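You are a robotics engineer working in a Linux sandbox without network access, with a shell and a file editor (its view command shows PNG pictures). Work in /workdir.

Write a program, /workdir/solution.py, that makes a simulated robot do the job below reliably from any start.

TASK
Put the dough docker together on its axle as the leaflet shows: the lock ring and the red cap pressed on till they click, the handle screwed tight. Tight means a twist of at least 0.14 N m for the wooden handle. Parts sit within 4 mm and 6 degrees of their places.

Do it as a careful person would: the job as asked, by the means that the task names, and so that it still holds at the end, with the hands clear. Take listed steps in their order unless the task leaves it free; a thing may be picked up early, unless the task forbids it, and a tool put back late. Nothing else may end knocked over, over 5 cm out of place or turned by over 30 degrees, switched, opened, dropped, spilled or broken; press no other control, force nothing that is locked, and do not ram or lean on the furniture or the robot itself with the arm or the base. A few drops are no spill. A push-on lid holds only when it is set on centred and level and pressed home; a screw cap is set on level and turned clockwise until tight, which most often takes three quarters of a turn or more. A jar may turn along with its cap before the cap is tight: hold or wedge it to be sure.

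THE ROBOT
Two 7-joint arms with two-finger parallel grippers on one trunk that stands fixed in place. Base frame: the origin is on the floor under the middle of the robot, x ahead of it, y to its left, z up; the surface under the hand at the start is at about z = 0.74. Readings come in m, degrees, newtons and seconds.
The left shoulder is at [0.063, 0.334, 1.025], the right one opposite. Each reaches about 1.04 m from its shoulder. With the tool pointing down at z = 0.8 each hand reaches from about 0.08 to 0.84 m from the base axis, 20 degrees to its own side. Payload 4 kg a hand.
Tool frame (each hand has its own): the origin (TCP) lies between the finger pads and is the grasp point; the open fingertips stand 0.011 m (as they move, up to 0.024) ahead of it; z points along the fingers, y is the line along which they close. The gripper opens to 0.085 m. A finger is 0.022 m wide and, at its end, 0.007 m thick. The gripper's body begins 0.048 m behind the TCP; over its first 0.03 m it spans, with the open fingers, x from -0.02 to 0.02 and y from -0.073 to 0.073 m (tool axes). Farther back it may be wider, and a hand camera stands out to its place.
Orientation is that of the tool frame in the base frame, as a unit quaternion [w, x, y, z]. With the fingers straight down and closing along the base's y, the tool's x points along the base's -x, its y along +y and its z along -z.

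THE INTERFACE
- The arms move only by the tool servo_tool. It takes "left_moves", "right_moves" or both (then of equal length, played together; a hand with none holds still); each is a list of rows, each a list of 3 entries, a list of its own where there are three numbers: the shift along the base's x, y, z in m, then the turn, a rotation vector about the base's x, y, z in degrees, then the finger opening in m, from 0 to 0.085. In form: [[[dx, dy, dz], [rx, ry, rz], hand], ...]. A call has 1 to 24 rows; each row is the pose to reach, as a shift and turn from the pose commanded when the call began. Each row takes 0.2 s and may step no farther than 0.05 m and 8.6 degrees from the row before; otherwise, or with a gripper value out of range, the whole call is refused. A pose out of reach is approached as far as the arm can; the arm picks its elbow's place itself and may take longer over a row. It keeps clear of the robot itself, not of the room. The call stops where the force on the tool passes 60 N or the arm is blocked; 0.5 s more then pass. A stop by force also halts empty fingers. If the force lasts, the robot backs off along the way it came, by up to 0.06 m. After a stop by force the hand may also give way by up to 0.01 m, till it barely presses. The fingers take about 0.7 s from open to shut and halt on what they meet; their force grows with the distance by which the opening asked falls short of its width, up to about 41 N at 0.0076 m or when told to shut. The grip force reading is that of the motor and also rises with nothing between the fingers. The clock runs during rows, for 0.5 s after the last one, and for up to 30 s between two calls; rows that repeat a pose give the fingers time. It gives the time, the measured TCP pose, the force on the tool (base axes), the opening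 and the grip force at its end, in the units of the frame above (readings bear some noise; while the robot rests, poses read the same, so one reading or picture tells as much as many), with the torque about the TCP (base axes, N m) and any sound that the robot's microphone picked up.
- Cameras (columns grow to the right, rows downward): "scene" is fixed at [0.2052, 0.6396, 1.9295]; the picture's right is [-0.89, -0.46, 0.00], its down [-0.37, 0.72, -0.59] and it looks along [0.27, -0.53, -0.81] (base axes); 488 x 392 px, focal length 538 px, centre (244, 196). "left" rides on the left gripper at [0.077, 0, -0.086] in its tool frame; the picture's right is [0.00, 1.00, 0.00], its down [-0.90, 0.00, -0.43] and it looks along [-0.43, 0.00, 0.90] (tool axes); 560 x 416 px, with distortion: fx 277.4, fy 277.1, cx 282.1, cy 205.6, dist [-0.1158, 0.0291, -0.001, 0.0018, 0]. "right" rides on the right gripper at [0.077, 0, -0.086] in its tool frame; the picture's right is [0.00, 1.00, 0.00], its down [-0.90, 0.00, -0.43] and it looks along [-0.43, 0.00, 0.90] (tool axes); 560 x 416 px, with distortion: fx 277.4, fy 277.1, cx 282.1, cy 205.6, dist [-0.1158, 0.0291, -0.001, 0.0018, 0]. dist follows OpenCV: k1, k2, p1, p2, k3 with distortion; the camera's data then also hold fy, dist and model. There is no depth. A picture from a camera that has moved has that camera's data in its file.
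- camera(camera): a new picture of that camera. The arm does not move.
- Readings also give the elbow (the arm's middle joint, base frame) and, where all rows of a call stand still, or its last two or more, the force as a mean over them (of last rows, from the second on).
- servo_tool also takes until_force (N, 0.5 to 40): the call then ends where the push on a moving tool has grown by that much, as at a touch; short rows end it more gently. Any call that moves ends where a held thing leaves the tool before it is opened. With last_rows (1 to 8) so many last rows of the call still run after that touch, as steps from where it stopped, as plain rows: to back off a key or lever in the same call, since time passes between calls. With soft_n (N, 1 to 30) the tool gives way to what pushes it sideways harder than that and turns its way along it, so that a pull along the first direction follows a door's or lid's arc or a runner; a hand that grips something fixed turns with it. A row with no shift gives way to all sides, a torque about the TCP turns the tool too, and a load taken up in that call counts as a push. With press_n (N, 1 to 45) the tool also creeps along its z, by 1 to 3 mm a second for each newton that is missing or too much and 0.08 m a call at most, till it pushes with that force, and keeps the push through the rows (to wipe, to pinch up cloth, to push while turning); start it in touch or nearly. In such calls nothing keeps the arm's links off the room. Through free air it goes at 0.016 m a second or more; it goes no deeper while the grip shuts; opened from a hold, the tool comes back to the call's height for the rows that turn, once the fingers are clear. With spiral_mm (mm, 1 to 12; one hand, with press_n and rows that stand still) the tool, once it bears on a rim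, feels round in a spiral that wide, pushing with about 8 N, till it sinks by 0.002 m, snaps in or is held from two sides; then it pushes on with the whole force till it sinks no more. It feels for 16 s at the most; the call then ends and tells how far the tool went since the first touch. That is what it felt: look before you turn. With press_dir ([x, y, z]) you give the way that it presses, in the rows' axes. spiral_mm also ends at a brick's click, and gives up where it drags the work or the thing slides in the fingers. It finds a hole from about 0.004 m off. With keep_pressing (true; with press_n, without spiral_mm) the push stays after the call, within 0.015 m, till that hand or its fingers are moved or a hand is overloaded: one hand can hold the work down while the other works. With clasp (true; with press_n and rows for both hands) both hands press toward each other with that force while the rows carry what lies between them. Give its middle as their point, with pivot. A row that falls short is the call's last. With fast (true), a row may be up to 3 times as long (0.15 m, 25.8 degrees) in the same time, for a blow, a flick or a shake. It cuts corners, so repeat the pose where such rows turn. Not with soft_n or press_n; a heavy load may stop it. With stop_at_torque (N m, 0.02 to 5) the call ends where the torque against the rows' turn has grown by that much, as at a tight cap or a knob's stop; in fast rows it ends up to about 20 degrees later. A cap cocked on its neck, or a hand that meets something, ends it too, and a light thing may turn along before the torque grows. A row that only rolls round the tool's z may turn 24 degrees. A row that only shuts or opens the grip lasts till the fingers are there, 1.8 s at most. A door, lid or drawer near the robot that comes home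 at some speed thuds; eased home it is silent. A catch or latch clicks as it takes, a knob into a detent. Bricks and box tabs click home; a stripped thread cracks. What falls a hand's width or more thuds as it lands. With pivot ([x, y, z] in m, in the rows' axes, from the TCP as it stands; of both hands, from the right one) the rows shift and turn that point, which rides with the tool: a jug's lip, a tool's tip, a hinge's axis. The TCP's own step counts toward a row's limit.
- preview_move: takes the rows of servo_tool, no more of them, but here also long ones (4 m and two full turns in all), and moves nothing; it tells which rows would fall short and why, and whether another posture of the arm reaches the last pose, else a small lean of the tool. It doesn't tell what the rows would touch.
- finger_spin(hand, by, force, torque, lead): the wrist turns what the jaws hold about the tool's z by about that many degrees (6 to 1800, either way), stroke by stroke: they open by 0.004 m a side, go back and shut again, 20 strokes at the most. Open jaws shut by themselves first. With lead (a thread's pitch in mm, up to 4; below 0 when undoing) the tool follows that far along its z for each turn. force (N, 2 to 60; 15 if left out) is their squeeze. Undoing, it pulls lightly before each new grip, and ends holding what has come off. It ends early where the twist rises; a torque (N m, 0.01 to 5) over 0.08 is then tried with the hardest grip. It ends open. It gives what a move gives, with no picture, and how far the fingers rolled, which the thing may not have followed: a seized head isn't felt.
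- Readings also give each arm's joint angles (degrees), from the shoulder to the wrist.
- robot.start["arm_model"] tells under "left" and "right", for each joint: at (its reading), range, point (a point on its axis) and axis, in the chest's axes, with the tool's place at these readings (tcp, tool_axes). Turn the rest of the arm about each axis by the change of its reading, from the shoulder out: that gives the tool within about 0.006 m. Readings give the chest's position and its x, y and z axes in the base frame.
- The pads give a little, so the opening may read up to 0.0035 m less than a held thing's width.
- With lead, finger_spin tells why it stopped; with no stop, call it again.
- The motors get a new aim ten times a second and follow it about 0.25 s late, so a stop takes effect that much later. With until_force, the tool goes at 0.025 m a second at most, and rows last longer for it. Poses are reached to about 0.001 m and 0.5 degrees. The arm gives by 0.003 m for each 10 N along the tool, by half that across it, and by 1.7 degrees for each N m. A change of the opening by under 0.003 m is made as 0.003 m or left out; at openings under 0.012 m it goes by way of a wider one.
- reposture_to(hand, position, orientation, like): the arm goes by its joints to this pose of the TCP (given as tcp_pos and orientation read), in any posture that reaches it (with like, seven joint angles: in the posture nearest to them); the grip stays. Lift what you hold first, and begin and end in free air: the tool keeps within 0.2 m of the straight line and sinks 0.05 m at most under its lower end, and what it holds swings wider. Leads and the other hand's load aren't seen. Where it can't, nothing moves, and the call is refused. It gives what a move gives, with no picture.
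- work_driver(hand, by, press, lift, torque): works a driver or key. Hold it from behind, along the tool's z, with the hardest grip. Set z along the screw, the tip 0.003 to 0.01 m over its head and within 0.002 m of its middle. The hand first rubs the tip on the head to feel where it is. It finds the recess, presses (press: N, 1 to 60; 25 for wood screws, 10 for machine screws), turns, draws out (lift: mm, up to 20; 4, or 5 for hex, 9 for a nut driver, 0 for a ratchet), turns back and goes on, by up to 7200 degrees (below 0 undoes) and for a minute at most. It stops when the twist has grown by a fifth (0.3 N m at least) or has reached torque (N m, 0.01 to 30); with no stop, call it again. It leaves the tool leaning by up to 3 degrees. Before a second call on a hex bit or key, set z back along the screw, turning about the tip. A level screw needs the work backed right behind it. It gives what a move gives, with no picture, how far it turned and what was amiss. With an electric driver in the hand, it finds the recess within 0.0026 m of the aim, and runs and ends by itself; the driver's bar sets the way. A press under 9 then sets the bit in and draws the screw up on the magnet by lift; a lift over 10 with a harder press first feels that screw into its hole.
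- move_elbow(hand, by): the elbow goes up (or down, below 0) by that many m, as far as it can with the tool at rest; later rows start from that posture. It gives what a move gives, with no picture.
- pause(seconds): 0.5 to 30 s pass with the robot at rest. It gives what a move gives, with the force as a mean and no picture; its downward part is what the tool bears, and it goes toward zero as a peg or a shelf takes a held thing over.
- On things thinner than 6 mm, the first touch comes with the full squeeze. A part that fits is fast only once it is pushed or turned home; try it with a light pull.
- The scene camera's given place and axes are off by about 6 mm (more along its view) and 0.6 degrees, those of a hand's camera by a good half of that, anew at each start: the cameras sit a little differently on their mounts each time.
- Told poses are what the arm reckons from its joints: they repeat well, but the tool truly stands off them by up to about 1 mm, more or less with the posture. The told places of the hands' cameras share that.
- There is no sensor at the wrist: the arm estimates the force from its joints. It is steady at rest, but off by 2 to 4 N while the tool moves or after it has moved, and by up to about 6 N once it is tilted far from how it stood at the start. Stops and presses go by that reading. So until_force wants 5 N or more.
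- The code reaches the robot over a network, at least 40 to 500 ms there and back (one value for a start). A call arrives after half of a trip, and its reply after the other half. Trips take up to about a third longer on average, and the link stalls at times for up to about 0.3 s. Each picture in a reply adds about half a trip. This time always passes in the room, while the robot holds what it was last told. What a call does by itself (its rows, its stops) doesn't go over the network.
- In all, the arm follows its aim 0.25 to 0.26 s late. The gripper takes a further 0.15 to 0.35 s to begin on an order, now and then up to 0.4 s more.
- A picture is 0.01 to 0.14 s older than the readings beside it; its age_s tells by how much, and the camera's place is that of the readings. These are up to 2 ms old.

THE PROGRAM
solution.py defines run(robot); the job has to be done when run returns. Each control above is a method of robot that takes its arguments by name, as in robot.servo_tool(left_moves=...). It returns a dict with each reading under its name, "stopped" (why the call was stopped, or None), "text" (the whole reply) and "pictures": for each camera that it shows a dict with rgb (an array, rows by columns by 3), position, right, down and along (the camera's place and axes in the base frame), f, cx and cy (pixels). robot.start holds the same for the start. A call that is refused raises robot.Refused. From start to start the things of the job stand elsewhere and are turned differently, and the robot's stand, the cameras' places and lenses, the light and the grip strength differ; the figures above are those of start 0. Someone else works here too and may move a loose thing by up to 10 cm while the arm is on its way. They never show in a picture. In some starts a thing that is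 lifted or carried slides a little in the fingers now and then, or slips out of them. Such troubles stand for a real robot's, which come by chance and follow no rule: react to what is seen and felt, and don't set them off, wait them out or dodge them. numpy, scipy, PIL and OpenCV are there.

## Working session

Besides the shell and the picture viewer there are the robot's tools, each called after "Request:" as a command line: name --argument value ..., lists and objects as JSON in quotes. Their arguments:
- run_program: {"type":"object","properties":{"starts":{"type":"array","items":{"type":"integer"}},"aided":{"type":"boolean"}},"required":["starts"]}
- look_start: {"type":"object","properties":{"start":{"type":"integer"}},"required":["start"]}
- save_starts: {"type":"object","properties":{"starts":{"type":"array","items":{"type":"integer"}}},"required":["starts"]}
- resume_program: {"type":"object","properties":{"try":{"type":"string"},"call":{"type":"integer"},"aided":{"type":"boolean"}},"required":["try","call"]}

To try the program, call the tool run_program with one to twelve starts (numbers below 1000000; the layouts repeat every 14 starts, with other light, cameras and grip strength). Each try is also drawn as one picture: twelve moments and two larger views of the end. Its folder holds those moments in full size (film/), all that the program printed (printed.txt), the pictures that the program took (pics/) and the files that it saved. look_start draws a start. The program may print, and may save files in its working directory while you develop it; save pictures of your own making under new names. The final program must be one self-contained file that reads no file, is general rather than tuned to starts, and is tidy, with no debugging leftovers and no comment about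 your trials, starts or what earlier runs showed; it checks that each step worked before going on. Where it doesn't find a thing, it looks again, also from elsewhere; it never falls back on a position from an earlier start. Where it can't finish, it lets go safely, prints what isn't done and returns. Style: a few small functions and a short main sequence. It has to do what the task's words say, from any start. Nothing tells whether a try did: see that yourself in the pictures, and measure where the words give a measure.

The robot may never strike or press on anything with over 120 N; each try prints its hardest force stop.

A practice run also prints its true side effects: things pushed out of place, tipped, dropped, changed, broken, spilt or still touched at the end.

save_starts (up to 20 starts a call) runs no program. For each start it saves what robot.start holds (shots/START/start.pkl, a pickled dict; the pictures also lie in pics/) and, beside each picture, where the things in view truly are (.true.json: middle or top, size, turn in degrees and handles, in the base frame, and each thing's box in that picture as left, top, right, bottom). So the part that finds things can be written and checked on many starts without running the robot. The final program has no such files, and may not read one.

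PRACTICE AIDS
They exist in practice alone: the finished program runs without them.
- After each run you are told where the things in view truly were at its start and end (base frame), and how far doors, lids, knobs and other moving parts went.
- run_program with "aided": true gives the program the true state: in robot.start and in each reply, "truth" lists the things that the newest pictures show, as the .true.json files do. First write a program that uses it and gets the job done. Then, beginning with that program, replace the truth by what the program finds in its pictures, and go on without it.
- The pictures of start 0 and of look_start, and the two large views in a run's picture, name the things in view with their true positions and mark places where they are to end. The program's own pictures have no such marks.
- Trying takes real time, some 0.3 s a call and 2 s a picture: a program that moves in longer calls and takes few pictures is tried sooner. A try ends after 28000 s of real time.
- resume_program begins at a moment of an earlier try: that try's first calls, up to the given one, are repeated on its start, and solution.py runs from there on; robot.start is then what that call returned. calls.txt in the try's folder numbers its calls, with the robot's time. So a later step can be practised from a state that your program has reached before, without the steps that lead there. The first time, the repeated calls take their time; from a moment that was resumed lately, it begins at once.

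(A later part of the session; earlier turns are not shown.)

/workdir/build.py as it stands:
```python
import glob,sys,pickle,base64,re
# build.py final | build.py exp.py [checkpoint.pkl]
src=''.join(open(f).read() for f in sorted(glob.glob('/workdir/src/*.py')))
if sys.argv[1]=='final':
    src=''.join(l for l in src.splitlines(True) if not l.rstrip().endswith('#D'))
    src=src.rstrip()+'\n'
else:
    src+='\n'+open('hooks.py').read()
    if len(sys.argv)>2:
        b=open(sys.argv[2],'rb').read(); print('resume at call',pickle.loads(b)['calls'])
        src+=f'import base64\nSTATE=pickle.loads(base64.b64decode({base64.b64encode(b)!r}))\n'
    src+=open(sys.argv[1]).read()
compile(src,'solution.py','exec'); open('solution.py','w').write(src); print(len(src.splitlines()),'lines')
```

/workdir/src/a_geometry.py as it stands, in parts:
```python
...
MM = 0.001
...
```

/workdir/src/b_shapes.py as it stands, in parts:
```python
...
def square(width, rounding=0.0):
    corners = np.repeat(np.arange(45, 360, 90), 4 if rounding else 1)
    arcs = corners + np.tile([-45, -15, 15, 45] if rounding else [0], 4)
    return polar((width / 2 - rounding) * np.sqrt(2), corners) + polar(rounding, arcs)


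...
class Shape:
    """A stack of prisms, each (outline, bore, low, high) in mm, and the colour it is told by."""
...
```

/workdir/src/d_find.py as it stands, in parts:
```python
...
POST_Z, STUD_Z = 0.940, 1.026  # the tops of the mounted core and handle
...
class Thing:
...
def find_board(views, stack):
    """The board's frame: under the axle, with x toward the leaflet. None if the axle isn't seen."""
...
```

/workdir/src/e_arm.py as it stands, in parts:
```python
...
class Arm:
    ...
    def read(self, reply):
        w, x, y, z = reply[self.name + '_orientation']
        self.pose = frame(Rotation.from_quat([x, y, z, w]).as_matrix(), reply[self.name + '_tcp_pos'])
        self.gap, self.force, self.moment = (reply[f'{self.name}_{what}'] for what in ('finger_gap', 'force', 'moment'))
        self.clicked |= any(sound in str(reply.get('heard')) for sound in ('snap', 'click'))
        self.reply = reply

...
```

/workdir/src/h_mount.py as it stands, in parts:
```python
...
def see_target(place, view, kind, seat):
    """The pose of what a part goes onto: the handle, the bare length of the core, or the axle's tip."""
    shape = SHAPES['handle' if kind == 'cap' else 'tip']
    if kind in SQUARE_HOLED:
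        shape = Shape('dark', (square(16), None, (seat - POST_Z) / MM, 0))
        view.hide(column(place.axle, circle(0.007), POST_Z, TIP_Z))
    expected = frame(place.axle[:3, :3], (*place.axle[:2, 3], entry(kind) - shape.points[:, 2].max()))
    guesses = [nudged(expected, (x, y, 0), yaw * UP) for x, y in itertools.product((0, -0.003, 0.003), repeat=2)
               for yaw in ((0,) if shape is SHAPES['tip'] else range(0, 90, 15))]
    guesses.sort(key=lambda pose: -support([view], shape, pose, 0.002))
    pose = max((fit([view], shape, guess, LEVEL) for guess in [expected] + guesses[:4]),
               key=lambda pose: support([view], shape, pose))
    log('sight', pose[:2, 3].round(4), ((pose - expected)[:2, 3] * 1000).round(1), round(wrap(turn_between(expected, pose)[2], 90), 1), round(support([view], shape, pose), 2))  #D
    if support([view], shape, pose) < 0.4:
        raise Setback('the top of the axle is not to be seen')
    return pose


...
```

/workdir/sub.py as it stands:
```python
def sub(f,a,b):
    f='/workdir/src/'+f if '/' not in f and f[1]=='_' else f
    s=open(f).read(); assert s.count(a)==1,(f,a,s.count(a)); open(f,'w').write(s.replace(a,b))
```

```bash
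cd /workdir && python3 - <<'EOF'
from sub import sub
sub('h_mount.py',"""        shape = Shape('dark', (square(16), None, (seat - POST_Z) / MM, 0))
""","""        bare = (POST_Z - seat) / MM  # the foot of a long bare length is hidden
        shape = Shape('dark', (square(16), None, -bare if bare < 25 else -10, 0))
""")
sub('h_mount.py',"the handle, the bare length of the core, or the axle's tip","the handle, the top of the core, or the axle's tip")
EOF
cat t13.py; cat t9.py; cat t6.py; cat lg.sh
```

```text
# in-hand fits against truth
from ov import *
import re
def cases():
    for d in sorted(glob.glob('runs/0[12][0-9]_start*')):
        if int(d[5:8])<19: continue
        L=open(d+'/printed.txt').read()
        for f in sorted(glob.glob(d+'/*sight.pkl')):
            n=int(os.path.basename(f)[:4]); m=re.findall(r'^\[%d\]   held .*?\] ([\d.]+) \| est-true \[(.*?)\] tilt (\d+)'%n,L,re.M)
            if len(m)!=2: continue
            v=kept(f); k,p=v.items[0]; e=m[1] if float(m[1][0])>float(m[0][0])+0.115 else m[0]
            if int(e[2])%180>2 and int(e[2])<178: continue
            v.true=upright(p[:3,3]-np.array(e[1].split(),float)*MM,bearing(p[:,0]) if k not in TALL else attitude(v.tool)[0]); v.kind=k; v.name=d[5:]+'/'+v.name[:4]
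            yield v
if __name__=='__main__':
    C=list(cases())
    for k in NEEDED:
        for v in [v for v in C if v.kind==k][::1 if k not in('wheel','spacer') else 3]:
            v.clear[3:-3,3:-3]=1; az=attitude(v.tool)[0]; s=SHAPES[k]; o=[]
            for dz,fr in ((0,AS_PICKED),(0,(0.003,0.001,0.003,0.02,0.05,3)),(0.005,(0.003,0.001,0.003,0.02,0.05,3)),(0.009,(0.003,0.001,0.003,0.02,0.05,3))):
                p=fit([v],s,nudged(v.true,dz*UP),fr,0.003,az); o.append(f'{(turn(-az*UP)@(p-v.true)[:3,3]*1000).round(1)} {support([v],s,p):.2f}')
            print(k,v.name,round(attitude(v.tool)[1]),*o)
# offline planning test: the whole job on a kinematic stand-in, true layouts or random ones (N>=100)
import dev
from dev import *
from multiprocessing import Pool
class R:
    Refused=KeyError
    start={'chest position':[0,0,1.025],**{h+k:v for h in('left','right') for k,v in(('_orientation',[0,0,1,0]),('_tcp_pos',[0,0,0]),('_finger_gap',0.085),('_joint angles',[0]*7))},'stopped':None}
def layout(st):
    T=true_things(st); ax=[t for k,t in T if k=='axle'][0]; B=upright((*ax['centre'][:2],BOARD_Z),ax['yaw']+90); th=[]
    for k,t in T:
        if k=='axle': continue
        p=true_pose(k,t)
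        if k!='handle' and t['tilt']%180:
            out=beyond(B,BOARD,p[:2,3]); p=frame(tipped(t['tilt'],bearing(B[:,0])+90*out.argmax()),t['centre'])
        th.append(Thing(k,p,1))
    return B,th
def one(st):
    cv2.setNumThreads(1); t0=time.time(); out=[]
    P=Workplace(R); P.board,P.loose=layout(st); P.bench=bench_relief(P.board)
    if st>=100:
        rng=np.random.default_rng(st); keep_=[]
        for t in P.loose:
            while 1:
                loc=rng.uniform((-0.17,-0.38),(0.11,0.38)); at=carry(P.board,(*loc,0))[:2]
                axes=turn(rng.uniform(0,360)*UP)@(turn([0,90,0]) if t.kind=='handle' else np.eye(3))
                t.pose=resting(t.kind,axes,at,BOARD_Z); r=P.bench if not keep_ else rel
                if r.grown(0.006).headroom(t.points)>-0.001: break
            keep_.append(t); rel=Relief(r.heights.copy()); rel.add(t.points)
    def follow(a,path,**o): a.aim=a.pose=path[-1]; a.gap=max(a.opening,a.opening+0.012); return True
    Arm.follow=follow; Arm.can_follow=lambda *a:True
    for a in P.arms: a.aim=a.pose=a.home
    dev.confirm=lambda place,thing,arm,tool: place.go(arm, arm.climb(tool, tool[2, 3] + 0.07)[-1])
    def around(at,kinds):
        t=P.loose[-1]
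        if t.quality==0: t.quality=1; out.append(f'relay {t.kind} lean {lean(t.pose):.0f}')
    P.look_around=around
    real=dev.__dict__.setdefault('real_push',dev.push_aside)
    def push(place,thing):
        ok=real(place,thing)
        if ok:
            a=[a for a in P.arms if a.distance_to(a.home)>0.01][0]; way=unit((a.aim-thing.pose)[:3,3]*(1,1,0))
            thing.pose=resting(thing.kind,np.eye(3) if thing.kind not in TALL else thing.pose[:3,:3],(thing.pose[:3,3]+PUSH*way)[:2],BOARD_Z); P.loose.append(thing); out.append('PUSH '+thing.kind)
        return ok
    dev.push_aside=push
    try:
        clear_the_axle(P); out.append('|')
        for kind,seat in STEPS:
            g=fetch(P,kind); a=g.arm
            tool=holding_upright(a,g.in_hand,np.r_[P.board[:2,3],max(seat,TIP_Z)+0.022+g.shape.height/2],0); P.go(a,nudged(tool,-(g.shape.radius+0.024)*heading(attitude(tool)[0])))
            a.held=None; P.stack.append(Thing(kind,upright((*P.board[:2,3],seat+g.shape.height/2)),1))
            if g.opening-g.width<0.012: out.append('tight '+kind)
    except (Setback,GiveUp) as e: out.append('FAIL '+str(e))
    return f'{st} ({time.time()-t0:.0f}s): '+', '.join(out)
if __name__=='__main__':
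    with Pool(2) as p:
        for r in p.imap(one,list(map(int,sys.argv[1:]))): print(r,flush=True)
from dev import *
from multiprocessing import Pool
cal=pickle.load(open('cal.pkl','rb'))
def one(d):
    cv2.setNumThreads(1)
    st=int(d.split('start')[1]); T=true_things(st); ax=[t for k,t in T if k=='axle'][0]
    arms={h:FakeArm(h) for h in('left','right')}
    for h in arms: arms[h].mount_error=cal[d][h]
    V=[load(f'{d}/sv_{h}{i}.pkl',arms[h]) for h in arms for i in range(5)]
    t0=time.time(); B=find_board(V); t1=time.time()
    o=f"{st}: board err {(B[:2,3]-ax['centre'][:2])*1000} yaw {bearing(B[:,0])-ax['yaw']-90:.1f} {t1-t0:.1f}s "
    th=search(V,B,NEEDED); o+=f'{time.time()-t1:.1f}s minq '
    used=set(); q=[]; bad=''
    for k,t in T:
        if k=='axle': continue
        c=[(np.linalg.norm(x.pose[:3,3]-t['centre']),i) for i,x in enumerate(th) if x.kind==k]
        if not c or min(c)[0]>0.02: bad+=f"\n   MISS {k} {t['centre']} {t['tilt']}"; continue
        e,i=min(c); used.add(i); q.append(th[i].quality); tl=t['tilt']%180
        ye=wrap(bearing(th[i].pose[:,0])-t['yaw'],90) if k not in('collar','cap','handle') and tl==0 else wrap(bearing(th[i].pose[:,2])-t['yaw']) if k=='handle' else 0
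        if e>0.0022 or abs(lean(th[i].pose)-tl)>4 or th[i].quality<0.7 or abs(ye)>4: bad+=f"\n   {k} err {(th[i].pose[:3,3]-t['centre'])*1000} lean {lean(th[i].pose):.0f}/{tl} yaw {ye:.0f} q {th[i].quality:.2f}"
    for i,x in enumerate(th):
        if i not in used: bad+=f'\n   EXTRA {x.kind} {x.pose[:3,3]} {lean(x.pose):.0f} q {x.quality:.2f}'
    return o+f'{min(q):.2f}'+bad,(B,[(x.kind,x.pose,x.quality) for x in th])
if __name__=='__main__':
    np.set_printoptions(precision=3)
    with Pool(os.cpu_count()) as p: R=p.map(one,DATA)
    for r in R: print(r[0])
    pickle.dump({d:r[1] for d,r in zip(DATA,R)},open('found.pkl','wb'))
#!/bin/bash
# lg.sh dir [from [to]] : short log
f=/workdir/runs/$1/printed.txt
awk -v a=${2:-0} -v b=${3:-99999} '{ if (match($0,/^\[[0-9]+\]/)) n=substr($0,2,RLENGTH-2)+0; if (n>=a && n<=b && length($0)) print }' $f | grep -v "checkpoint\|  press \|twist .*False" | sed 's/np.float64//g; s/ M \[[^]]*\] Mz [-0-9.]*//; s/ t [0-9.]* z/ z/; s/  */ /g; s/\[ /[/g; s/; the commanded pose is now.*//' | cut -c1-${W:-190}
```

```bash
cd /workdir && sed -i "s/('_finger_gap',0.085),/('_finger_gap',0.085),('_force',[0,0,0]),('_moment',[0,0,0]),/" t9.py && python3 - <<'EOF'
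s=open('/workdir/t9.py').read()
s=s.replace("        th.append(Thing(k,p,1))\n","        th.append(Thing(k,p,1)); th[-1].sure=True\n")
s=s.replace("        if t.quality==0: t.quality=1;","        t.sure=True\n        if t.quality==0: t.quality=1;")
open('/workdir/t9.py','w').write(s)
s=open('/workdir/t6.py').read().replace('find_board(V)','find_board(V,[])')
open('/workdir/t6.py','w').write(s)
EOF
python3 build.py final && python3 build.py x0.py && time python3 t9.py 0 1 2 3 4 5 6 7 8 9 10 11 12 13
```

```text
1469 lines
1548 lines
0 (28s): relay spacer lean 0, relay wheel lean 0, |, relay handle lean 0
1 (26s): relay spacer lean 0, |, relay handle lean 0
2 (28s): relay core lean 0, relay handle lean 90, |, relay spacer lean 0, relay handle lean 0
3 (20s): |, tight spacer, relay handle lean 0
4 (25s): relay handle lean 90, |, relay handle lean 0
5 (22s): relay handle lean 90, |, relay handle lean 0
6 (23s): relay spacer lean 0, relay handle lean 90, relay core lean 0, |, relay handle lean 0
7 (23s): |, relay spacer lean 0, relay handle lean 0
8 (21s): relay wheel lean 0, |, relay spacer lean 0, relay handle lean 0
9 (22s): relay handle lean 90, |, relay handle lean 0
10 (25s): PUSH spacer, relay handle lean 0, |
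11 (20s): relay handle lean 0, |
12 (24s): relay spacer lean 0, |, relay handle lean 90, relay handle lean 0
13 (26s): relay spacer lean 0, |, relay handle lean 0
real	2m49.435s
user	5m29.504s
sys	0m3.181s
```

```bash
cd /workdir && time python3 t6.py 2>&1 | cut -c1-150
```

```text
0: board err [-0.098 -0.321] yaw -0.2 1.8s 13.7s minq 0.50
   collar err [ 0.176  0.886 -0.348] lean 130/0 yaw 0 q 0.59
   lock ring err [-0.866  0.627  0.489] lean 0/0 yaw 1 q 0.67
   handle err [-3.846  3.121 -0.022] lean 90/91 yaw 9 q 0.50
2: board err [-0.383  0.122] yaw -0.5 1.7s 15.2s minq 0.76
3: board err [0.611 0.099] yaw 0.0 1.8s 14.3s minq 0.70
   handle err [ 2.134 -0.736  0.024] lean 90/91 yaw -2 q 0.82
4: board err [-0.215  1.245] yaw 0.2 1.8s 14.3s minq 0.55
   wheel err [-0.345 -0.066  0.773] lean 24/26 yaw 0 q 0.55
   handle err [-2.     0.266 -0.004] lean 90/91 yaw 0 q 0.64
5: board err [0.277 0.995] yaw -0.5 1.7s 15.0s minq 0.70
6: board err [-1.223  0.677] yaw 0.0 1.8s 15.0s minq 0.72
   collar err [-0.571  0.779 -1.924] lean 37/49 yaw 0 q 0.76
   EXTRA handle [ 0.958 -0.382  0.752] 90 q 0.49
7: board err [-1.036  0.157] yaw 0.0 1.7s 15.0s minq 0.77
   spacer err [-1.238  0.789 -2.422] lean 46/37 yaw 0 q 0.77
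   EXTRA handle [ 0.977 -0.348  0.752] 90 q 0.46
8: board err [-1.147  0.034] yaw -0.5 1.8s 15.1s minq 0.67
   collar err [ 0.383  0.542 -3.083] lean 36/48 yaw 0 q 0.72
   wheel err [-0.048 -0.533  1.581] lean 16/18 yaw 0 q 0.67
9: board err [-0.198 -0.002] yaw 0.2 1.7s 13.5s minq 0.81
11: board err [-1.693 -0.807] yaw -0.2 1.6s 11.6s minq 0.84
   EXTRA handle [ 1.002 -0.274  0.752] 90 q 0.45
13: board err [ 0.767 -0.441] yaw 0.0 1.7s 13.5s minq 0.79
24: board err [ 0.408 -0.351] yaw 0.5 1.6s 12.5s minq 0.71
   EXTRA handle [0.961 0.394 0.752] 90 q 0.52
26: board err [-1.18   0.634] yaw 0.2 1.5s 12.9s minq 0.65
   core err [-0.66  -0.02  -0.503] lean 0/0 yaw -1 q 0.68
   lock ring err [-0.672  1.33   0.499] lean 0/0 yaw 5 q 0.70
   handle err [-0.847  0.997 -0.016] lean 90/91 yaw 1 q 0.65
real	1m48.983s
user	3m22.117s
sys	0m1.168s
```

Request:
run_program --starts '[28,30,38,34]' --aided true

```text
start 28: the program ran to its end; ended at 962 s after 509 calls; force stops 0; side effects: none; picture: runs/021_start28/film.png
truly, at the start (base frame, m): brass collar middle [0.439, -0.289, 0.744], turned -52.0 degrees; brass collar middle [0.551, -0.163, 0.756], turned -151.0 degrees; square core middle [0.72, -0.228, 0.805], turned -93.0 degrees; spiked wheel middle [0.723, -0.143, 0.757], turned -23.0 degrees; spacer ring middle [0.715, -0.308, 0.757], turned -93.0 degrees; spiked wheel middle [0.816, 0.231, 0.756], turned 10.0 degrees; spacer ring middle [0.581, -0.436, 0.757], turned 67.0 degrees; spiked wheel middle [0.729, 0.253, 0.757], turned 114.0 degrees; spacer ring middle [0.646, -0.157, 0.757], turned 39.0 degrees; spiked wheel middle [0.596, -0.004, 0.757], turned 21.0 degrees; spacer ring middle [0.669, -0.44, 0.757], turned -146.0 degrees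; spiked wheel middle [0.608, 0.13, 0.757], turned -134.0 degrees; lock ring middle [0.739, 0.124, 0.756], turned 21.0 degrees; wooden handle middle [0.61, -0.278, 0.764], turned -111.0 degrees; handle cap middle [0.499, -0.182, 0.76], turned -86.0 degrees; docker axle middle [0.656, -0.104, 0.856], turned -93.0 degrees
truly, at the end (base frame, m): brass collar middle [0.656, -0.105, 0.944], turned -37.0 degrees; square core middle [0.656, -0.105, 0.888], turned -72.0 degrees; spiked wheel middle [0.655, -0.105, 0.865], turned 18.0 degrees; spiked wheel middle [0.656, -0.105, 0.924], turned 19.0 degrees; spacer ring middle [0.656, -0.105, 0.914], turned 108.0 degrees; spiked wheel middle [0.655, -0.105, 0.904], turned 107.0 degrees; spiked wheel middle [0.656, -0.105, 0.845], turned 18.0 degrees; spacer ring middle [0.655, -0.105, 0.894], turned -163.0 degrees; spiked wheel middle [0.656, -0.105, 0.884], turned -162.0 degrees; lock ring middle [0.656, -0.105, 0.936], turned 18.0 degrees; wooden handle middle [0.656, -0.104, 0.987], turned -161.0 degrees; handle cap middle [0.656, -0.104, 1.027], turned -82.0 degrees
] att [17. 22. -0.] F [-1.0, 1.2, 1.3] M [0.01, -0.02, -0.18] Mz 0.17 gap 0.0216 q [20, 36, 1, 126, 2, -4, -4]  
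[480] held cap ref -0.3 slid 0.2 [-0.1 -0.3  0. ] -0.0 0.81 | est-true [-0.2 -0.5  0.1] tilt 0 z [1.04, 1.057]
[480] sight [ 0.6557 -0.1049] [ 0.6 -0. ] 7.0 0.77
[483]   offer (0, 0) depth 1.8 off [-0.  -0.2] r t 927.8 z 1.0534 err [-0.  -0.2 -0. ] att [20. 22.  0.] F [-0.7, 1.0, 0.8] M [0.01, 0.13, -0.08] Mz 0.09 gap 0.0216 q [20, 30, -2, 70, 1, 58, -1] stopped in row 7 (right hand): the force on the tool changed by as muc 
[486] held cap ref -0.3 slid 0.9 [ 0.3 -0.1 -0. ] -0.0 0.8 | est-true [-0.7 -0.9  0.3] tilt 0 z [1.041, 1.058]
[486] sight [ 0.6557 -0.1048] [0.  0.1] -1.9 0.79
[489]   offer (1, 0) depth 1.9 off [0.7 0.3] r t 935.0 z 1.0533 err [-0.2 -0.   0.1] att [20. 22.  0.] F [-0.6, 1.2, 0.5] M [-0.05, -0.02, -0.09] Mz 0.06 gap 0.0216 q [20, 30, -2, 69, 1, 59, -1] stopped in row 7 (right hand): the force on the tool changed by as muc 
[492] held cap ref -0.3 slid 0.7 [-0.3  0.1 -0. ] -0.0 0.82 | est-true [-0.4 -1.3  0.2] tilt 0 z [1.041, 1.058]
[492] sight [ 0.6554 -0.1052] [-0.3 -0.4] 1.2 0.81
[495]   offer (-1, 0) depth 6.5 off [-0.9 -0.1] r t 942.1 z 1.0487 err [0.  0.2 0.7] att [20. 22.  0.] F [0.2, 1.1, 1.7] M [-0.12, 0.0, -0.2] Mz 0.14 gap 0.0216 q [19, 30, -2, 70, 2, 58, -1]  
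[496]   low 1.0195 r t 942.9 z 1.0487 err [0.  0.2 1.2] att [20. 22.  0.] F [0.1, 1.2, 2.7] M [-0.12, -0.02, -0.21] Mz 0.15 gap 0.0216 q [19, 30, -2, 70, 2, 58, -1]  
[499] inspect cap 0.5 0.69 [-0.2  0.2] others [] | est-true [ 0.2  0.1 -0. ] tilt 0 z [1.019, 1.036]
[499] checkpoint f15
[501]   touch 0.5 r t 952.0 z 1.0608 err [ 0.2 -0.1  0.5] att [20.  8. -0.] F [0.8, 1.4, 1.8] M [-0.07, 0.06, -0.15] Mz 0.14 gap 0.0 q [20, 42, -2, 43, 1, 87, -1]  
[502]   press 0.3 r t 952.8 z 1.0606 err [ 0.1 -0.   4.3] att [20.  8. -0.] F [0.4, 1.0, 5.8] M [-0.03, 0.05, -0.11] Mz 0.11 gap 0.0 q [20, 42, -2, 44, 1, 87, -1]  
[503]   press -0.1 r t 953.7 z 1.0602 err [0.6 0.4 7.9] att [20.  8.  0.] F [-0.5, 0.8, 10.0] M [-0.05, 0.07, -0.1] Mz 0.10 gap 0.0 q [20, 41, -2, 44, 1, 86, -1]  
[504]   press -0.3 r t 954.5 z 1.0600 err [ 0.2  0.5 11.7] att [20.  9. -0.] F [0.4, 1.1, 14.0] M [-0.17, 0.18, -0.13] Mz 0.11 gap 0.0 q [20, 41, -2, 45, 1, 86, -1]  
[505]   press -1.0 r t 955.3 z 1.0593 err [ 0.6  0.7 15. ] att [20.  9. -0.] F [0.2, 1.1, 17.3] M [-0.15, 0.09, -0.11] Mz 0.09 gap 0.0 q [20, 41, -2, 45, 1, 85, -1]  {'heard': 'snap'}
The docker is put together.
real 2987 s

start 30: the program ran to its end; ended at 995 s after 530 calls; force stops 0; side effects: none; picture: runs/021_start30/film.png
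truly, at the start (base frame, m): brass collar middle [0.505, 0.119, 0.756], turned 134.0 degrees; brass collar middle [0.558, 0.09, 0.756], turned -39.0 degrees; square core middle [0.754, 0.062, 0.805], turned 98.0 degrees; spiked wheel middle [0.759, 0.156, 0.757], turned -115.0 degrees; spacer ring middle [0.652, -0.134, 0.757], turned -161.0 degrees; spiked wheel middle [0.652, 0.394, 0.757], turned -157.0 degrees; spacer ring middle [0.848, -0.157, 0.754], turned -57.0 degrees; spiked wheel middle [0.733, 0.402, 0.757], turned -86.0 degrees; spacer ring middle [0.691, 0.139, 0.757], turned 103.0 degrees; spiked wheel middle [0.639, 0.275, 0.757], turned -50.0 degrees; spacer ring middle [0.725, -0.174, 0.757], turned 174.0 degrees; spiked wheel middle [0.643, 0.483, 0.755], turned 128.0 degrees; lock ring middle [0.731, 0.472, 0.756], turned -153.0 degrees; wooden handle middle [0.707, -0.015, 0.764], turned -56.0 degrees; handle cap middle [0.614, 0.063, 0.76], turned 18.0 degrees
truly, at the end (base frame, m): spiked wheel middle [0.688, 0.079, 0.845], turned -115.0 degrees; spiked wheel middle [0.687, 0.079, 0.884], turned 155.0 degrees; spiked wheel middle [0.688, 0.079, 0.904], turned -115.0 degrees; spiked wheel middle [0.687, 0.079, 0.865], turned -114.0 degrees; spiked wheel middle [0.687, 0.079, 0.924], turned -25.0 degrees; lock ring middle [0.688, 0.079, 0.936], turned 155.0 degrees; wooden handle middle [0.688, 0.079, 0.987], turned 122.0 degrees; handle cap middle [0.688, 0.079, 1.027], turned 43.0 degrees
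alse 0.5
[443] twist -0.11 0.024 False 0.5
[447] twist -0.06 0.024 False 0.5
[451] twist 0.02 0.024 False 0.5
[455] twist -0.1 0.024 False 0.5
[459] twist 0.04 0.024 False 0.5
[463] twist -0.01 0.024 False 0.5
[467] twist 0.09 0.024 False 0.5
[471] twist 0.02 0.024 False 0.5
[475] twist -0.04 0.024 False 0.5
[479] twist 0.01 0.024 False 0.5
[483] twist -0.02 0.024 False 0.5
[488] twist 0.02 0.024 False 0.1
[491] twist -0.06 0.024 False 0.5
[495] twist 0.09 0.024 False 0.5
[500] twist 0.71 0.024 True 0.5
[500] checkpoint s14
[504] confirm cap [-0.8 -0.3  0. ] [ 0.   0.  -1.1] [0.93]
[508] picked cap l t 964.0 z 0.7826 err [-0.1 -0.   1.2] att [-47.  27.   0.] F [-0.6, 0.7, -0.4] M [-0.06, -0.1, 0.19] Mz -0.16 gap 0.0216 q [8, 48, -19, 99, 7, 11, 23]  
[512] held cap ref -0.7 slid 1.2 [-0.2 -0.5 -0. ] 0.0 0.89 | est-true [-0.1 -0.9 -0.3] tilt 0 z [1.042, 1.059]
[512] sight [0.6876 0.0783] [0.8 0.5] 6.0 0.69
[515]   offer (0, 0) depth 6.4 off [ 0.3 -0.4] l t 973.8 z 1.0503 err [ 0.4 -0.5  0.8] att [-22.  27.   0.] F [-0.7, 1.1, 0.7] M [-0.05, 0.06, 0.02] Mz -0.05 gap 0.0216 q [15, 33, -12, 68, 10, 54, -6]  
[516]   low 1.0191 l t 974.8 z 1.0498 err [ 0.3 -0.5  0.9] att [-22.  27.   0.] F [-0.3, 0.8, 1.3] M [0.04, 0.05, 0.06] Mz -0.04 gap 0.0216 q [15, 33, -12, 68, 10, 54, -6]  
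[519] inspect cap 1.4 0.76 [-0.  -0.4] others [] | est-true [-0.4 -1.1  0.9] tilt 0 z [1.019, 1.036]
[519] checkpoint f15
[521]   touch 0.9 l t 983.9 z 1.0611 err [-0.  -0.6  0.9] att [-22.  11.  -0.] F [-0.2, -1.1, 0.6] M [0.07, 0.11, 0.33] Mz -0.32 gap 0.0 q [19, 47, -11, 34, 8, 89, -2]  
[522]   press 0.7 l t 984.7 z 1.0609 err [ 0.1 -0.7  4.7] att [-22.  11.  -0.] F [-0.6, -1.0, 4.3] M [0.13, 0.14, 0.31] Mz -0.29 gap 0.0 q [19, 47, -11, 34, 8, 88, -2]  
[523]   press 0.5 l t 985.4 z 1.0607 err [ 0.5 -0.9  8.5] att [-22.  11.   0.] F [-0.9, -0.7, 8.7] M [0.13, 0.16, 0.34] Mz -0.32 gap 0.0 q [19, 47, -11, 35, 8, 88, -2]  
[524]   press 0.3 l t 986.2 z 1.0605 err [ 0.1 -0.3 12.3] att [-22.  11.   0.] F [-1.0, -0.1, 11.6] M [0.15, 0.07, 0.22] Mz -0.19 gap 0.0 q [18, 46, -11, 36, 8, 87, -2]  
[525]   press -0.2 l t 987.0 z 1.0600 err [ 0.2 -0.8 15.8] att [-22.  12.   0.] F [-1.1, -0.1, 15.4] M [0.13, 0.21, 0.18] Mz -0.17 gap 0.0 q [18, 46, -11, 36, 8, 86, -3]  
[526]   press -0.6 l t 987.7 z 1.0596 err [ 0.3 -0.5 19.4] att [-22.  12.   0.] F [-0.4, -0.3, 19.9] M [0.11, 0.21, 0.19] Mz -0.18 gap 0.0 q [18, 46, -11, 37, 8, 86, -3]  {'heard': 'snap'}
The docker is put together.
real 2894 s

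start 38: the program ran to its end; ended at 986 s after 519 calls; force stops 0; side effects: none; picture: runs/021_start38/film.png
truly, at the start (base frame, m): brass collar middle [0.48, 0.116, 0.744], turned -15.0 degrees; brass collar middle [0.504, 0.044, 0.756], turned 4.0 degrees; square core middle [0.669, 0.155, 0.805], turned 75.0 degrees; spiked wheel middle [0.754, 0.178, 0.757], turned -163.0 degrees; spacer ring middle [0.641, -0.102, 0.757], turned -77.0 degrees; spiked wheel middle [0.734, 0.319, 0.757], turned -87.0 degrees; spacer ring middle [0.751, -0.156, 0.757], turned 170.0 degrees; spiked wheel middle [0.689, 0.423, 0.757], turned 90.0 degrees; spacer ring middle [0.743, 0.09, 0.757], turned 110.0 degrees; spiked wheel middle [0.61, 0.239, 0.757], turned -167.0 degrees; spacer ring middle [0.718, -0.266, 0.757], turned 58.0 degrees; spiked wheel middle [0.801, 0.357, 0.757], turned -88.0 degrees; lock ring middle [0.605, 0.411, 0.756], turned 173.0 degrees; wooden handle middle [0.645, -0.024, 0.764], turned 99.0 degrees; handle cap middle [0.522, -0.096, 0.76], turned -109.0 degrees; docker axle middle [0.682, 0.091, 0.856], turned -87.0 degrees
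truly, at the end (base frame, m): brass collar middle [0.682, 0.091, 0.944], turned -29.0 degrees; spiked wheel middle [0.682, 0.091, 0.845], turned 160.0 degrees; spiked wheel middle [0.682, 0.091, 0.884], turned -110.0 degrees; spiked wheel middle [0.682, 0.09, 0.924], turned 70.0 degrees; spiked wheel middle [0.682, 0.09, 0.865], turned 160.0 degrees; spacer ring middle [0.682, 0.09, 0.914], turned 70.0 degrees; spiked wheel middle [0.682, 0.09, 0.904], turned -110.0 degrees; lock ring middle [0.682, 0.091, 0.936], turned 160.0 degrees; wooden handle middle [0.682, 0.091, 0.987], turned 122.0 degrees; handle cap middle [0.682, 0.091, 1.027], turned -102.0 degrees
4] tilt 0 z [1.04, 1.057]
[488] sight [0.6821 0.0907] [0.3 1.5] 6.8 0.9
[491]   offer (0, 0) depth 1.7 off [ 0.4 -0.2] r t 944.2 z 1.0542 err [ 0.3 -0.2  0. ] att [34. 22. -0.] F [1.1, 0.6, 1.9] M [-0.19, 0.41, -0.03] Mz 0.05 gap 0.0216 q [31, 50, -13, 32, 11, 76, -4] stopped in row 7 (right hand): the force on the tool changed by as muc 
[494] held cap ref 0.2 slid 0.1 [ 0.4 -0.1 -0. ] -0.0 0.82 | est-true [-0.  -1.1  0.2] tilt 0 z [1.042, 1.059]
[494] sight [0.6824 0.0905] [ 0.3 -0.1] -0.6 0.9
[497]   offer (1, 0) depth 1.9 off [1.  0.4] r t 951.8 z 1.0540 err [ 0.1 -0.1  0. ] att [34. 22. -0.] F [0.3, -1.2, 2.1] M [0.07, 0.27, -0.03] Mz 0.11 gap 0.0216 q [31, 50, -12, 32, 11, 76, -4] stopped in row 7 (right hand): the force on the tool changed by as muc 
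[500] held cap ref 0.2 slid 0.3 [ 0.2  0.1 -0. ] -0.0 0.85 | est-true [ 0.2 -0.3  0.7] tilt 0 z [1.042, 1.059]
[500] sight [0.6823 0.0905] [-0. -0.] 0.0 0.9
[503]   offer (-1, 0) depth 6.1 off [-0.6 -0.6] r t 959.3 z 1.0498 err [ 0.2 -0.   0.8] att [34. 22. -0.] F [0.2, 0.4, 1.7] M [-0.16, 0.21, -0.12] Mz 0.10 gap 0.0216 q [31, 50, -12, 34, 11, 74, -4]  
[504]   low 1.0192 r t 960.1 z 1.0491 err [ 0.3 -0.1  1. ] att [34. 22. -0.] F [0.2, 0.0, 1.9] M [-0.17, 0.22, -0.09] Mz 0.08 gap 0.0216 q [31, 50, -12, 35, 11, 74, -4]  
[507] inspect cap 0.4 0.72 [-0.2 -0.3] others [] | est-true [ 0.1  0.2 -0.1] tilt 0 z [1.019, 1.036]
[507] checkpoint f15
[510]   touch 0.8 l t 975.0 z 1.0611 err [-0.2  0.4  0.8] att [-21.   8.  -0.] F [-1.4, -1.9, 1.0] M [0.16, -0.34, 0.17] Mz -0.13 gap 0.0 q [19, 48, -8, 31, 6, 93, -2]  
[511]   press 0.6 l t 975.8 z 1.0609 err [-0.2  0.3  4.6] att [-21.   9.  -0.] F [-1.5, -1.4, 5.3] M [0.12, -0.34, 0.14] Mz -0.10 gap 0.0 q [19, 48, -8, 32, 6, 92, -2]  
[512]   press 0.1 l t 976.6 z 1.0604 err [-0.1  0.3  8.1] att [-21.   9.  -0.] F [-2.9, -0.9, 9.7] M [0.11, -0.43, 0.1] Mz -0.06 gap 0.0 q [19, 48, -8, 32, 6, 92, -2]  
[513]   press -0.2 l t 977.4 z 1.0601 err [-0.3  0.2 11.8] att [-21.   9.  -0.] F [-2.9, -0.6, 15.1] M [0.08, -0.35, 0.12] Mz -0.09 gap 0.0 q [19, 48, -8, 33, 6, 91, -2]  
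[514]   press -0.3 l t 978.2 z 1.0600 err [-0.3  0.1 15.7] att [-21.   9.   0.] F [-3.0, -0.6, 18.5] M [0.07, -0.33, 0.11] Mz -0.08 gap 0.0 q [19, 47, -8, 33, 6, 91, -2]  
[515]   press -0.9 l t 979.0 z 1.0594 err [-0.1 -0.  19.1] att [-21.   9.  -0.] F [-3.1, -0.7, 22.6] M [0.09, -0.24, 0.05] Mz -0.02 gap 0.0 q [19, 47, -8, 34, 6, 90, -2]  {'heard': 'snap'}
The docker is put together.
real 3020 s

start 34: the program ran to its end; ended at 1183 s after 722 calls; force stops 0; side effects: none; picture: runs/021_start34/film.png
truly, at the start (base frame, m): brass collar middle [0.477, -0.243, 0.75], turned 80.0 degrees; brass collar middle [0.531, -0.258, 0.756], turned -161.0 degrees; square core middle [0.772, -0.067, 0.805], turned -177.0 degrees; spiked wheel middle [0.711, 0.056, 0.757], turned -122.0 degrees; spacer ring middle [0.617, -0.097, 0.757], turned -108.0 degrees; spiked wheel middle [0.647, 0.223, 0.757], turned -159.0 degrees; spacer ring middle [0.78, -0.364, 0.757], turned 156.0 degrees; spiked wheel middle [0.835, 0.249, 0.755], turned 63.0 degrees; spacer ring middle [0.722, -0.305, 0.757], turned 21.0 degrees; spiked wheel middle [0.617, 0.06, 0.757], turned -118.0 degrees; spacer ring middle [0.661, -0.314, 0.757], turned 172.0 degrees; spiked wheel middle [0.647, 0.329, 0.754], turned 153.0 degrees; lock ring middle [0.744, 0.303, 0.756], turned 166.0 degrees; wooden handle middle [0.691, -0.152, 0.764], turned -19.0 degrees; handle cap middle [0.591, -0.169, 0.76], turned -96.0 degrees; docker axle middle [0.673, -0.084, 0.856], turned -93.0 degrees
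truly, at the end (base frame, m): brass collar middle [0.479, -0.254, 0.75], turned 87.0 degrees; square core middle [0.674, -0.084, 0.888], turned 113.0 degrees; spiked wheel middle [0.674, -0.084, 0.845], turned -157.0 degrees; spacer ring middle [0.674, -0.084, 0.855], turned -67.0 degrees; spiked wheel middle [0.674, -0.084, 0.884], turned -158.0 degrees; spacer ring middle [0.674, -0.084, 0.914], turned -155.0 degrees; spiked wheel middle [0.674, -0.084, 0.904], turned 23.0 degrees; spacer ring middle [0.674, -0.084, 0.875], turned 23.0 degrees; spiked wheel middle [0.674, -0.084, 0.865], turned -157.0 degrees; spacer ring middle [0.674, -0.084, 0.894], turned -157.0 degrees; spiked wheel middle [0.674, -0.083, 0.924], turned 22.0 degrees; lock ring middle [0.674, -0.084, 0.936], turned 113.0 degrees; wooden handle middle [0.565, -0.329, 0.764], turned -135.0 degrees; handle cap middle [0.591, -0.169, 0.76], turned -96.0 degrees; wooden tray middle [0.585, 0.662, 0.755], turned -93.0 degrees
]  
[700] preview: left hand would fall short: row 6, 7, 8 (row 6: joint 7 at its end (1 is at the shoulder); short by 0.01 m and 22.0 degrees; another posture of the arm reaches 
[701] preview: left hand would fall short: row 6, 7, 8 (row 6: joint 7 at its end (1 is at the shoulder); short by 0.01 m and 22.0 degrees; another posture of the arm reaches 
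[702] preview: left hand would fall short: row 6, 7, 8 (row 6: joint 7 at its end (1 is at the shoulder); short by 0.009 m and 21.0 degrees; another posture of the arm reaches
[703] preview: left hand would fall short: row 6, 7, 8 (row 6: joint 7 at its end (1 is at the shoulder); short by 0.01 m and 22.0 degrees; another posture of the arm reaches 
[704] preview: left hand would fall short: row 6, 7, 8 (row 6: joint 7 at its end (1 is at the shoulder); short by 0.009 m and 21.0 degrees; another posture of the arm reaches
[705] preview: left hand would fall short: row 6, 7, 8 (row 6: joint 7 at its end (1 is at the shoulder); short by 0.008 m and 20.0 degrees; another posture of the arm reaches
[706] preview: left hand would fall short: row 6, 7, 8 (row 6: joint 7 at its end (1 is at the shoulder); short by 0.009 m and 21.0 degrees; another posture of the arm reaches
[707] preview: left hand would fall short: row 6, 7, 8 (row 6: joint 7 at its end (1 is at the shoulder); short by 0.01 m and 22.0 degrees; another posture of the arm reaches 
[708] preview: left hand would fall short: row 6, 7, 8 (row 6: joint 7 at its end (1 is at the shoulder); short by 0.008 m and 20.0 degrees; another posture of the arm reaches
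[709] preview: left hand would fall short: row 6, 7, 8 (row 6: joint 7 at its end (1 is at the shoulder); short by 0.008 m and 20.0 degrees; another posture of the arm reaches
[710] preview: left hand would fall short: row 6, 7, 8 (row 6: joint 7 at its end (1 is at the shoulder); short by 0.009 m and 21.0 degrees; another posture of the arm reaches
[711] preview: left hand would fall short: row 6, 7, 8 (row 6: the arm would meet the robot's body; short by 0.009 m and 21.0 degrees; another posture of the arm reaches the l
[714] confirm collar [ 0.4 -0.5 -0. ] [-0.  -0.   1.4] [0.86]
[718] picked collar r t 1175.0 z 0.7809 err [-0.6  0.5  3. ] att [-4. 22. -0.] F [-2.8, 0.8, 6.2] M [-0.26, -0.2, -0.11] Mz 0.01 gap 0.0079 q [31, 35, 20, 133, 29, -8, -50]  
[718] SETBACK
Setback: the fingers missed the collar.
Not done, because of too many setbacks. Still to be fitted: collar, handle, cap.
real 2742 s
```

```bash
cd /workdir && W=230 ./lg.sh 021_start34 | grep -v "^\[[0-9]*\] preview" | awk 'f||/lock ring/&&/inspect/{f=1;print}' | head -70
```

```text
[332] inspect lock ring 1.4 0.85 [-0.5 -0.5] others [] | est-true [-3.3 1.9 -0.1] tilt 0 z [0.932, 0.941]
[333] drifted l z 1.0793 err [0. 0.3 -0.7] att [19. 4. -0.] F [0.7, 0.5, -0.2] gap 0.0533 q [-4, 19, 22, 79, -8, 80, 7] 
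[336] touch 0.5 r z 0.9657 err [0.1 0.1 0.5] att [22. 8. -0.] F [-0.8, 0.7, -0.5] gap 0.0252 q [16, 48, -16, 49, 13, 76, -6] 
[349] confirm collar [-1.5 1.4 -0. ] [0. 0. 2.1] [0.83]
[353] picked collar l z 0.7628 err [0.1 0.4 0.2] att [-9. 62. 0.] F [-2.3, 1.4, 2.1] gap 0.0079 q [87, 69, 18, 84, 83, 42, -146] 
[353] SETBACK
Setback: the fingers missed the collar.
[358] drifted l z 1.0797 err [-0.4 -0.5 -0.3] att [19. 4. -0.] F [0.1, -0.2, 0.2] gap 0.018 q [-4, 18, 21, 79, -7, 80, 6] 
[365] found [('cap', [0.59, -0.169, 0.761], 0, (0.93)), ('collar', [0.477, -0.245, 0.752], 52, (0.84)), ('handle', [0.563, -0.329, 0.764], 90, (0.68))]
[366] drifted r z 1.0799 err [0.2 0.3 -0.1] att [-19. 4. -0.] F [-0.5, 0.0, -0.7] gap 0.0356 q [-54, 28, -58, 77, 25, 84, -21] 
[382] confirm collar [-0.4 0.1 -0. ] [0. -0. 3.9] [0.92]
[386] picked collar r z 0.7805 err [-1. 0.3 4.2] att [-4. 22. 0.] F [-3.2, 1.0, 6.9] gap 0.0068 q [34, 35, 22, 133, 32, -8, -55] 
[386] SETBACK
Setback: the fingers missed the collar.
[396] found [('cap', [0.59, -0.169, 0.761], 0, (0.92)), ('collar', [0.476, -0.245, 0.752], 49, (0.84)), ('handle', [0.563, -0.329, 0.764], 90, (0.76))]
[397] drifted r z 1.0802 err [-0.5 0.5 0.2] att [-19. 4. -0.] F [-0.3, 1.9, -0.4] gap 0.0173 q [-54, 28, -58, 77, 25, 84, -21] 
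[409] drifted l z 1.0795 err [-0.1 0.3 -0.5] att [19. 4. -0.] F [0.4, 1.1, 0.5] gap 0.0281 q [-4, 18, 22, 79, -7, 80, 6] 
[420] board False
[420] found [('cap', [0.589, -0.169, 0.761], 0, (0.94)), ('handle', [0.563, -0.328, 0.764], 90, (0.78)), ('collar', [0.476, -0.246, 0.747], 49, (0.78)), ('handle', [0.238, -0.497, 0.752], 90, (0.47)), ('handle', [0.334, -0.626, 0.
[421] drifted r z 1.0803 err [-0.4 -0.2 0.3] att [-19. 4. 0.] F [-0.1, 2.3, -0.1] gap 0.0173 q [-5, 18, 21, 79, -7, 80, 6] 
[437] confirm collar [0.1 -0.5 -0. ] [-0. -0. 4.8] [0.92]
[441] picked collar r z 0.7783 err [0. 0. 0.] att [-3. 22. -0.] F [1.0, 0.0, -1.4] gap 0.0079 q [34, 36, 23, 134, 31, -10, -53] stopped in row 1 (right hand): the held thing left the tool; the comma 
[441] SETBACK
Setback: the fingers missed the collar.
[451] found [('cap', [0.59, -0.169, 0.761], 0, (0.92)), ('collar', [0.477, -0.246, 0.751], 53, (0.83)), ('handle', [0.563, -0.329, 0.764], 90, (0.75))]
[452] drifted r z 1.0789 err [0.2 -0.5 -1.1] att [-19. 4. -0.] F [0.4, 0.1, -1.6] gap 0.018 q [-54, 28, -57, 77, 24, 84, -21] 
[468] confirm collar [-0.5 0. -0. ] [-0. -0. 2.5] [0.92]
[472] picked collar r z 0.7803 err [-1. 0.7 3.6] att [-5. 22. 0.] F [-3.7, 0.2, 6.0] gap 0.0079 q [35, 36, 24, 133, 38, -9, -62] 
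[472] SETBACK
Setback: the fingers missed the collar.
[482] found [('cap', [0.59, -0.169, 0.761], 0, (0.9)), ('collar', [0.477, -0.247, 0.752], 53, (0.87)), ('handle', [0.564, -0.329, 0.764], 90, (0.73))]
[483] drifted r z 1.0804 err [-0.1 -0.1 0.4] att [-19. 4. 0.] F [1.4, 1.7, -0.7] gap 0.0184 q [-55, 29, -60, 77, 26, 84, -22] 
[495] drifted l z 1.0796 err [0. 0.6 -0.4] att [19. 4. -0.] F [-1.1, 0.4, 0.4] gap 0.0479 q [-4, 19, 23, 79, -8, 80, 7] 
[506] board False
[506] found [('cap', [0.59, -0.169, 0.761], 0, (0.92)), ('collar', [0.476, -0.248, 0.747], 52, (0.8)), ('handle', [0.563, -0.328, 0.764], 90, (0.79)), ('handle', [0.238, -0.495, 0.752], 90, (0.49)), ('handle', [0.335, -0.625, 0.75
[507] drifted r z 1.0796 err [0.1 -0.5 -0.4] att [-19. 4. -0.] F [-0.2, 1.6, -1.9] gap 0.0184 q [-5, 18, 21, 79, -7, 80, 6] 
[523] confirm collar [-0.4 -0.7 -0. ] [-0. -0. 3.6] [0.91]
[527] picked collar r z 0.7778 err [-0.7 0.2 4. ] att [-6. 22. 0.] F [-2.8, 1.0, 8.7] gap 0.0083 q [36, 36, 24, 134, 32, -9, -57] 
[527] SETBACK
Setback: the fingers missed the collar.
[537] found [('cap', [0.59, -0.169, 0.761], 0, (0.92)), ('collar', [0.477, -0.248, 0.751], 54, (0.79)), ('handle', [0.563, -0.329, 0.764], 90, (0.75))]
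[538] drifted r z 1.0797 err [0.1 0. -0.3] att [-19. 4. 0.] F [0.8, 0.3, -0.9] gap 0.0184 q [-53, 28, -57, 77, 24, 84, -20] 
[551] confirm collar [-1.1 0.6 -0. ] [-0. -0. 1.9] [0.89]
[557] picked collar r z 0.7805 err [-0.6 0. 4.3] att [-5. 22. 0.] F [-3.7, 0.9, 6.8] gap 0.0072 q [32, 35, 21, 133, 29, -8, -52] 
[557] SETBACK
Setback: the fingers missed the collar.
[567] found [('cap', [0.59, -0.169, 0.761], 0, (0.93)), ('collar', [0.477, -0.249, 0.752], 54, (0.84)), ('handle', [0.564, -0.329, 0.764], 90, (0.77))]
[568] drifted r z 1.0797 err [0.2 -0.3 -0.3] att [-19. 4. 0.] F [0.0, 1.3, 0.4] gap 0.0173 q [-54, 28, -58, 77, 24, 84, -21] 
[580] drifted l z 1.0796 err [0.2 0.6 -0.4] att [19. 4. 0.] F [0.3, -1.0, -0.1] gap 0.0461 q [-4, 19, 22, 79, -7, 80, 7] 
[591] board False
[591] found [('cap', [0.59, -0.169, 0.761], 0, (0.91)), ('handle', [0.564, -0.329, 0.764], 90, (0.8)), ('collar', [0.477, -0.251, 0.746], 53, (0.71)), ('handle', [0.238, -0.495, 0.752], 90, (0.49)), ('handle', [0.332, -0.626, 0.75
[592] drifted r z 1.0799 err [0.4 -0.4 -0.1] att [-19. 4. 0.] F [-1.0, 2.5, -1.3] gap 0.0173 q [-5, 18, 21, 79, -7, 80, 6] 
[608] confirm collar [-0.4 -0.3 0. ] [0. 0. 3.2] [0.94]
[612] picked collar r z 0.7771 err [0. 0. 0.] att [-3. 28. -0.] F [-0.4, 1.1, -1.0] gap 0.0079 q [43, 40, 34, 140, 27, -23, -51] stopped in row 1 (right hand): the held thing left the tool; the comma 
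[612] SETBACK
Setback: the fingers missed the collar.
[622] found [('cap', [0.59, -0.169, 0.761], 0, (0.93)), ('collar', [0.477, -0.25, 0.751], 49, (0.85)), ('handle', [0.564, -0.329, 0.764], 90, (0.78))]
[623] drifted r z 1.0794 err [0. 0. -0.6] att [-19. 4. 0.] F [-0.8, 0.4, 0.7] gap 0.018 q [-52, 27, -54, 77, 23, 84, -19] 
[630] confirm collar [-1.6 1. -0. ] [-0. -0. 2.2] [0.84]
[634] picked collar l z 0.7618 err [0.2 -0.5 -0.7] att [-4. 62. 0.] F [-2.3, -0.3, 1.2] gap 0.0083 q [84, 71, 13, 75, 75, 50, -138] 
[634] SETBACK
Setback: the fingers missed the collar.
[645] found [('cap', [0.59, -0.169, 0.761], 0, (0.93)), ('collar', [0.478, -0.252, 0.751], 57, (0.84)), ('handle', [0.564, -0.329, 0.764], 90, (0.71))]
[646] drifted r z 1.0797 err [0.2 -0.3 -0.3] att [-19. 4. 0.] F [0.4, 1.0, -1.0] gap 0.0281 q [-53, 27, -56, 77, 23, 84, -20] 
[658] drifted l z 1.0796 err [-0.2 -0.2 -0.4] att [19. 4. 0.] F [1.2, 0.2, 1.1] gap 0.0184 q [5, 20, 35, 80, -12, 80, 11] 
[669] board False
[669] found [('cap', [0.59, -0.169, 0.761], 0, (0.91)), ('handle', [0.564, -0.329, 0.764], 90, (0.79)), ('collar', [0.478, -0.253, 0.749], 58, (0.75)), ('handle', [0.237, -0.509, 0.752], 90, (0.48)), ('handle', [0.35, -0.628, 0.75
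[670] drifted r z 1.0795 err [0.3 -0.6 -0.5] att [-19. 4. 0.] F [-0.2, 0.9, -1.8] gap 0.0281 q [-5, 18, 21, 79, -7, 80, 6] 
[683] confirm collar [-0.1 -0.1 -0. ] [-0. -0. 0.6] [0.86]
[687] picked collar r z 0.7809 err [-1.2 0.4 3.7] att [-5. 27. 0.] F [-3.9, 1.0, 7.9] gap 0.0079 q [46, 40, 38, 138, 37, -21, -63] 
```

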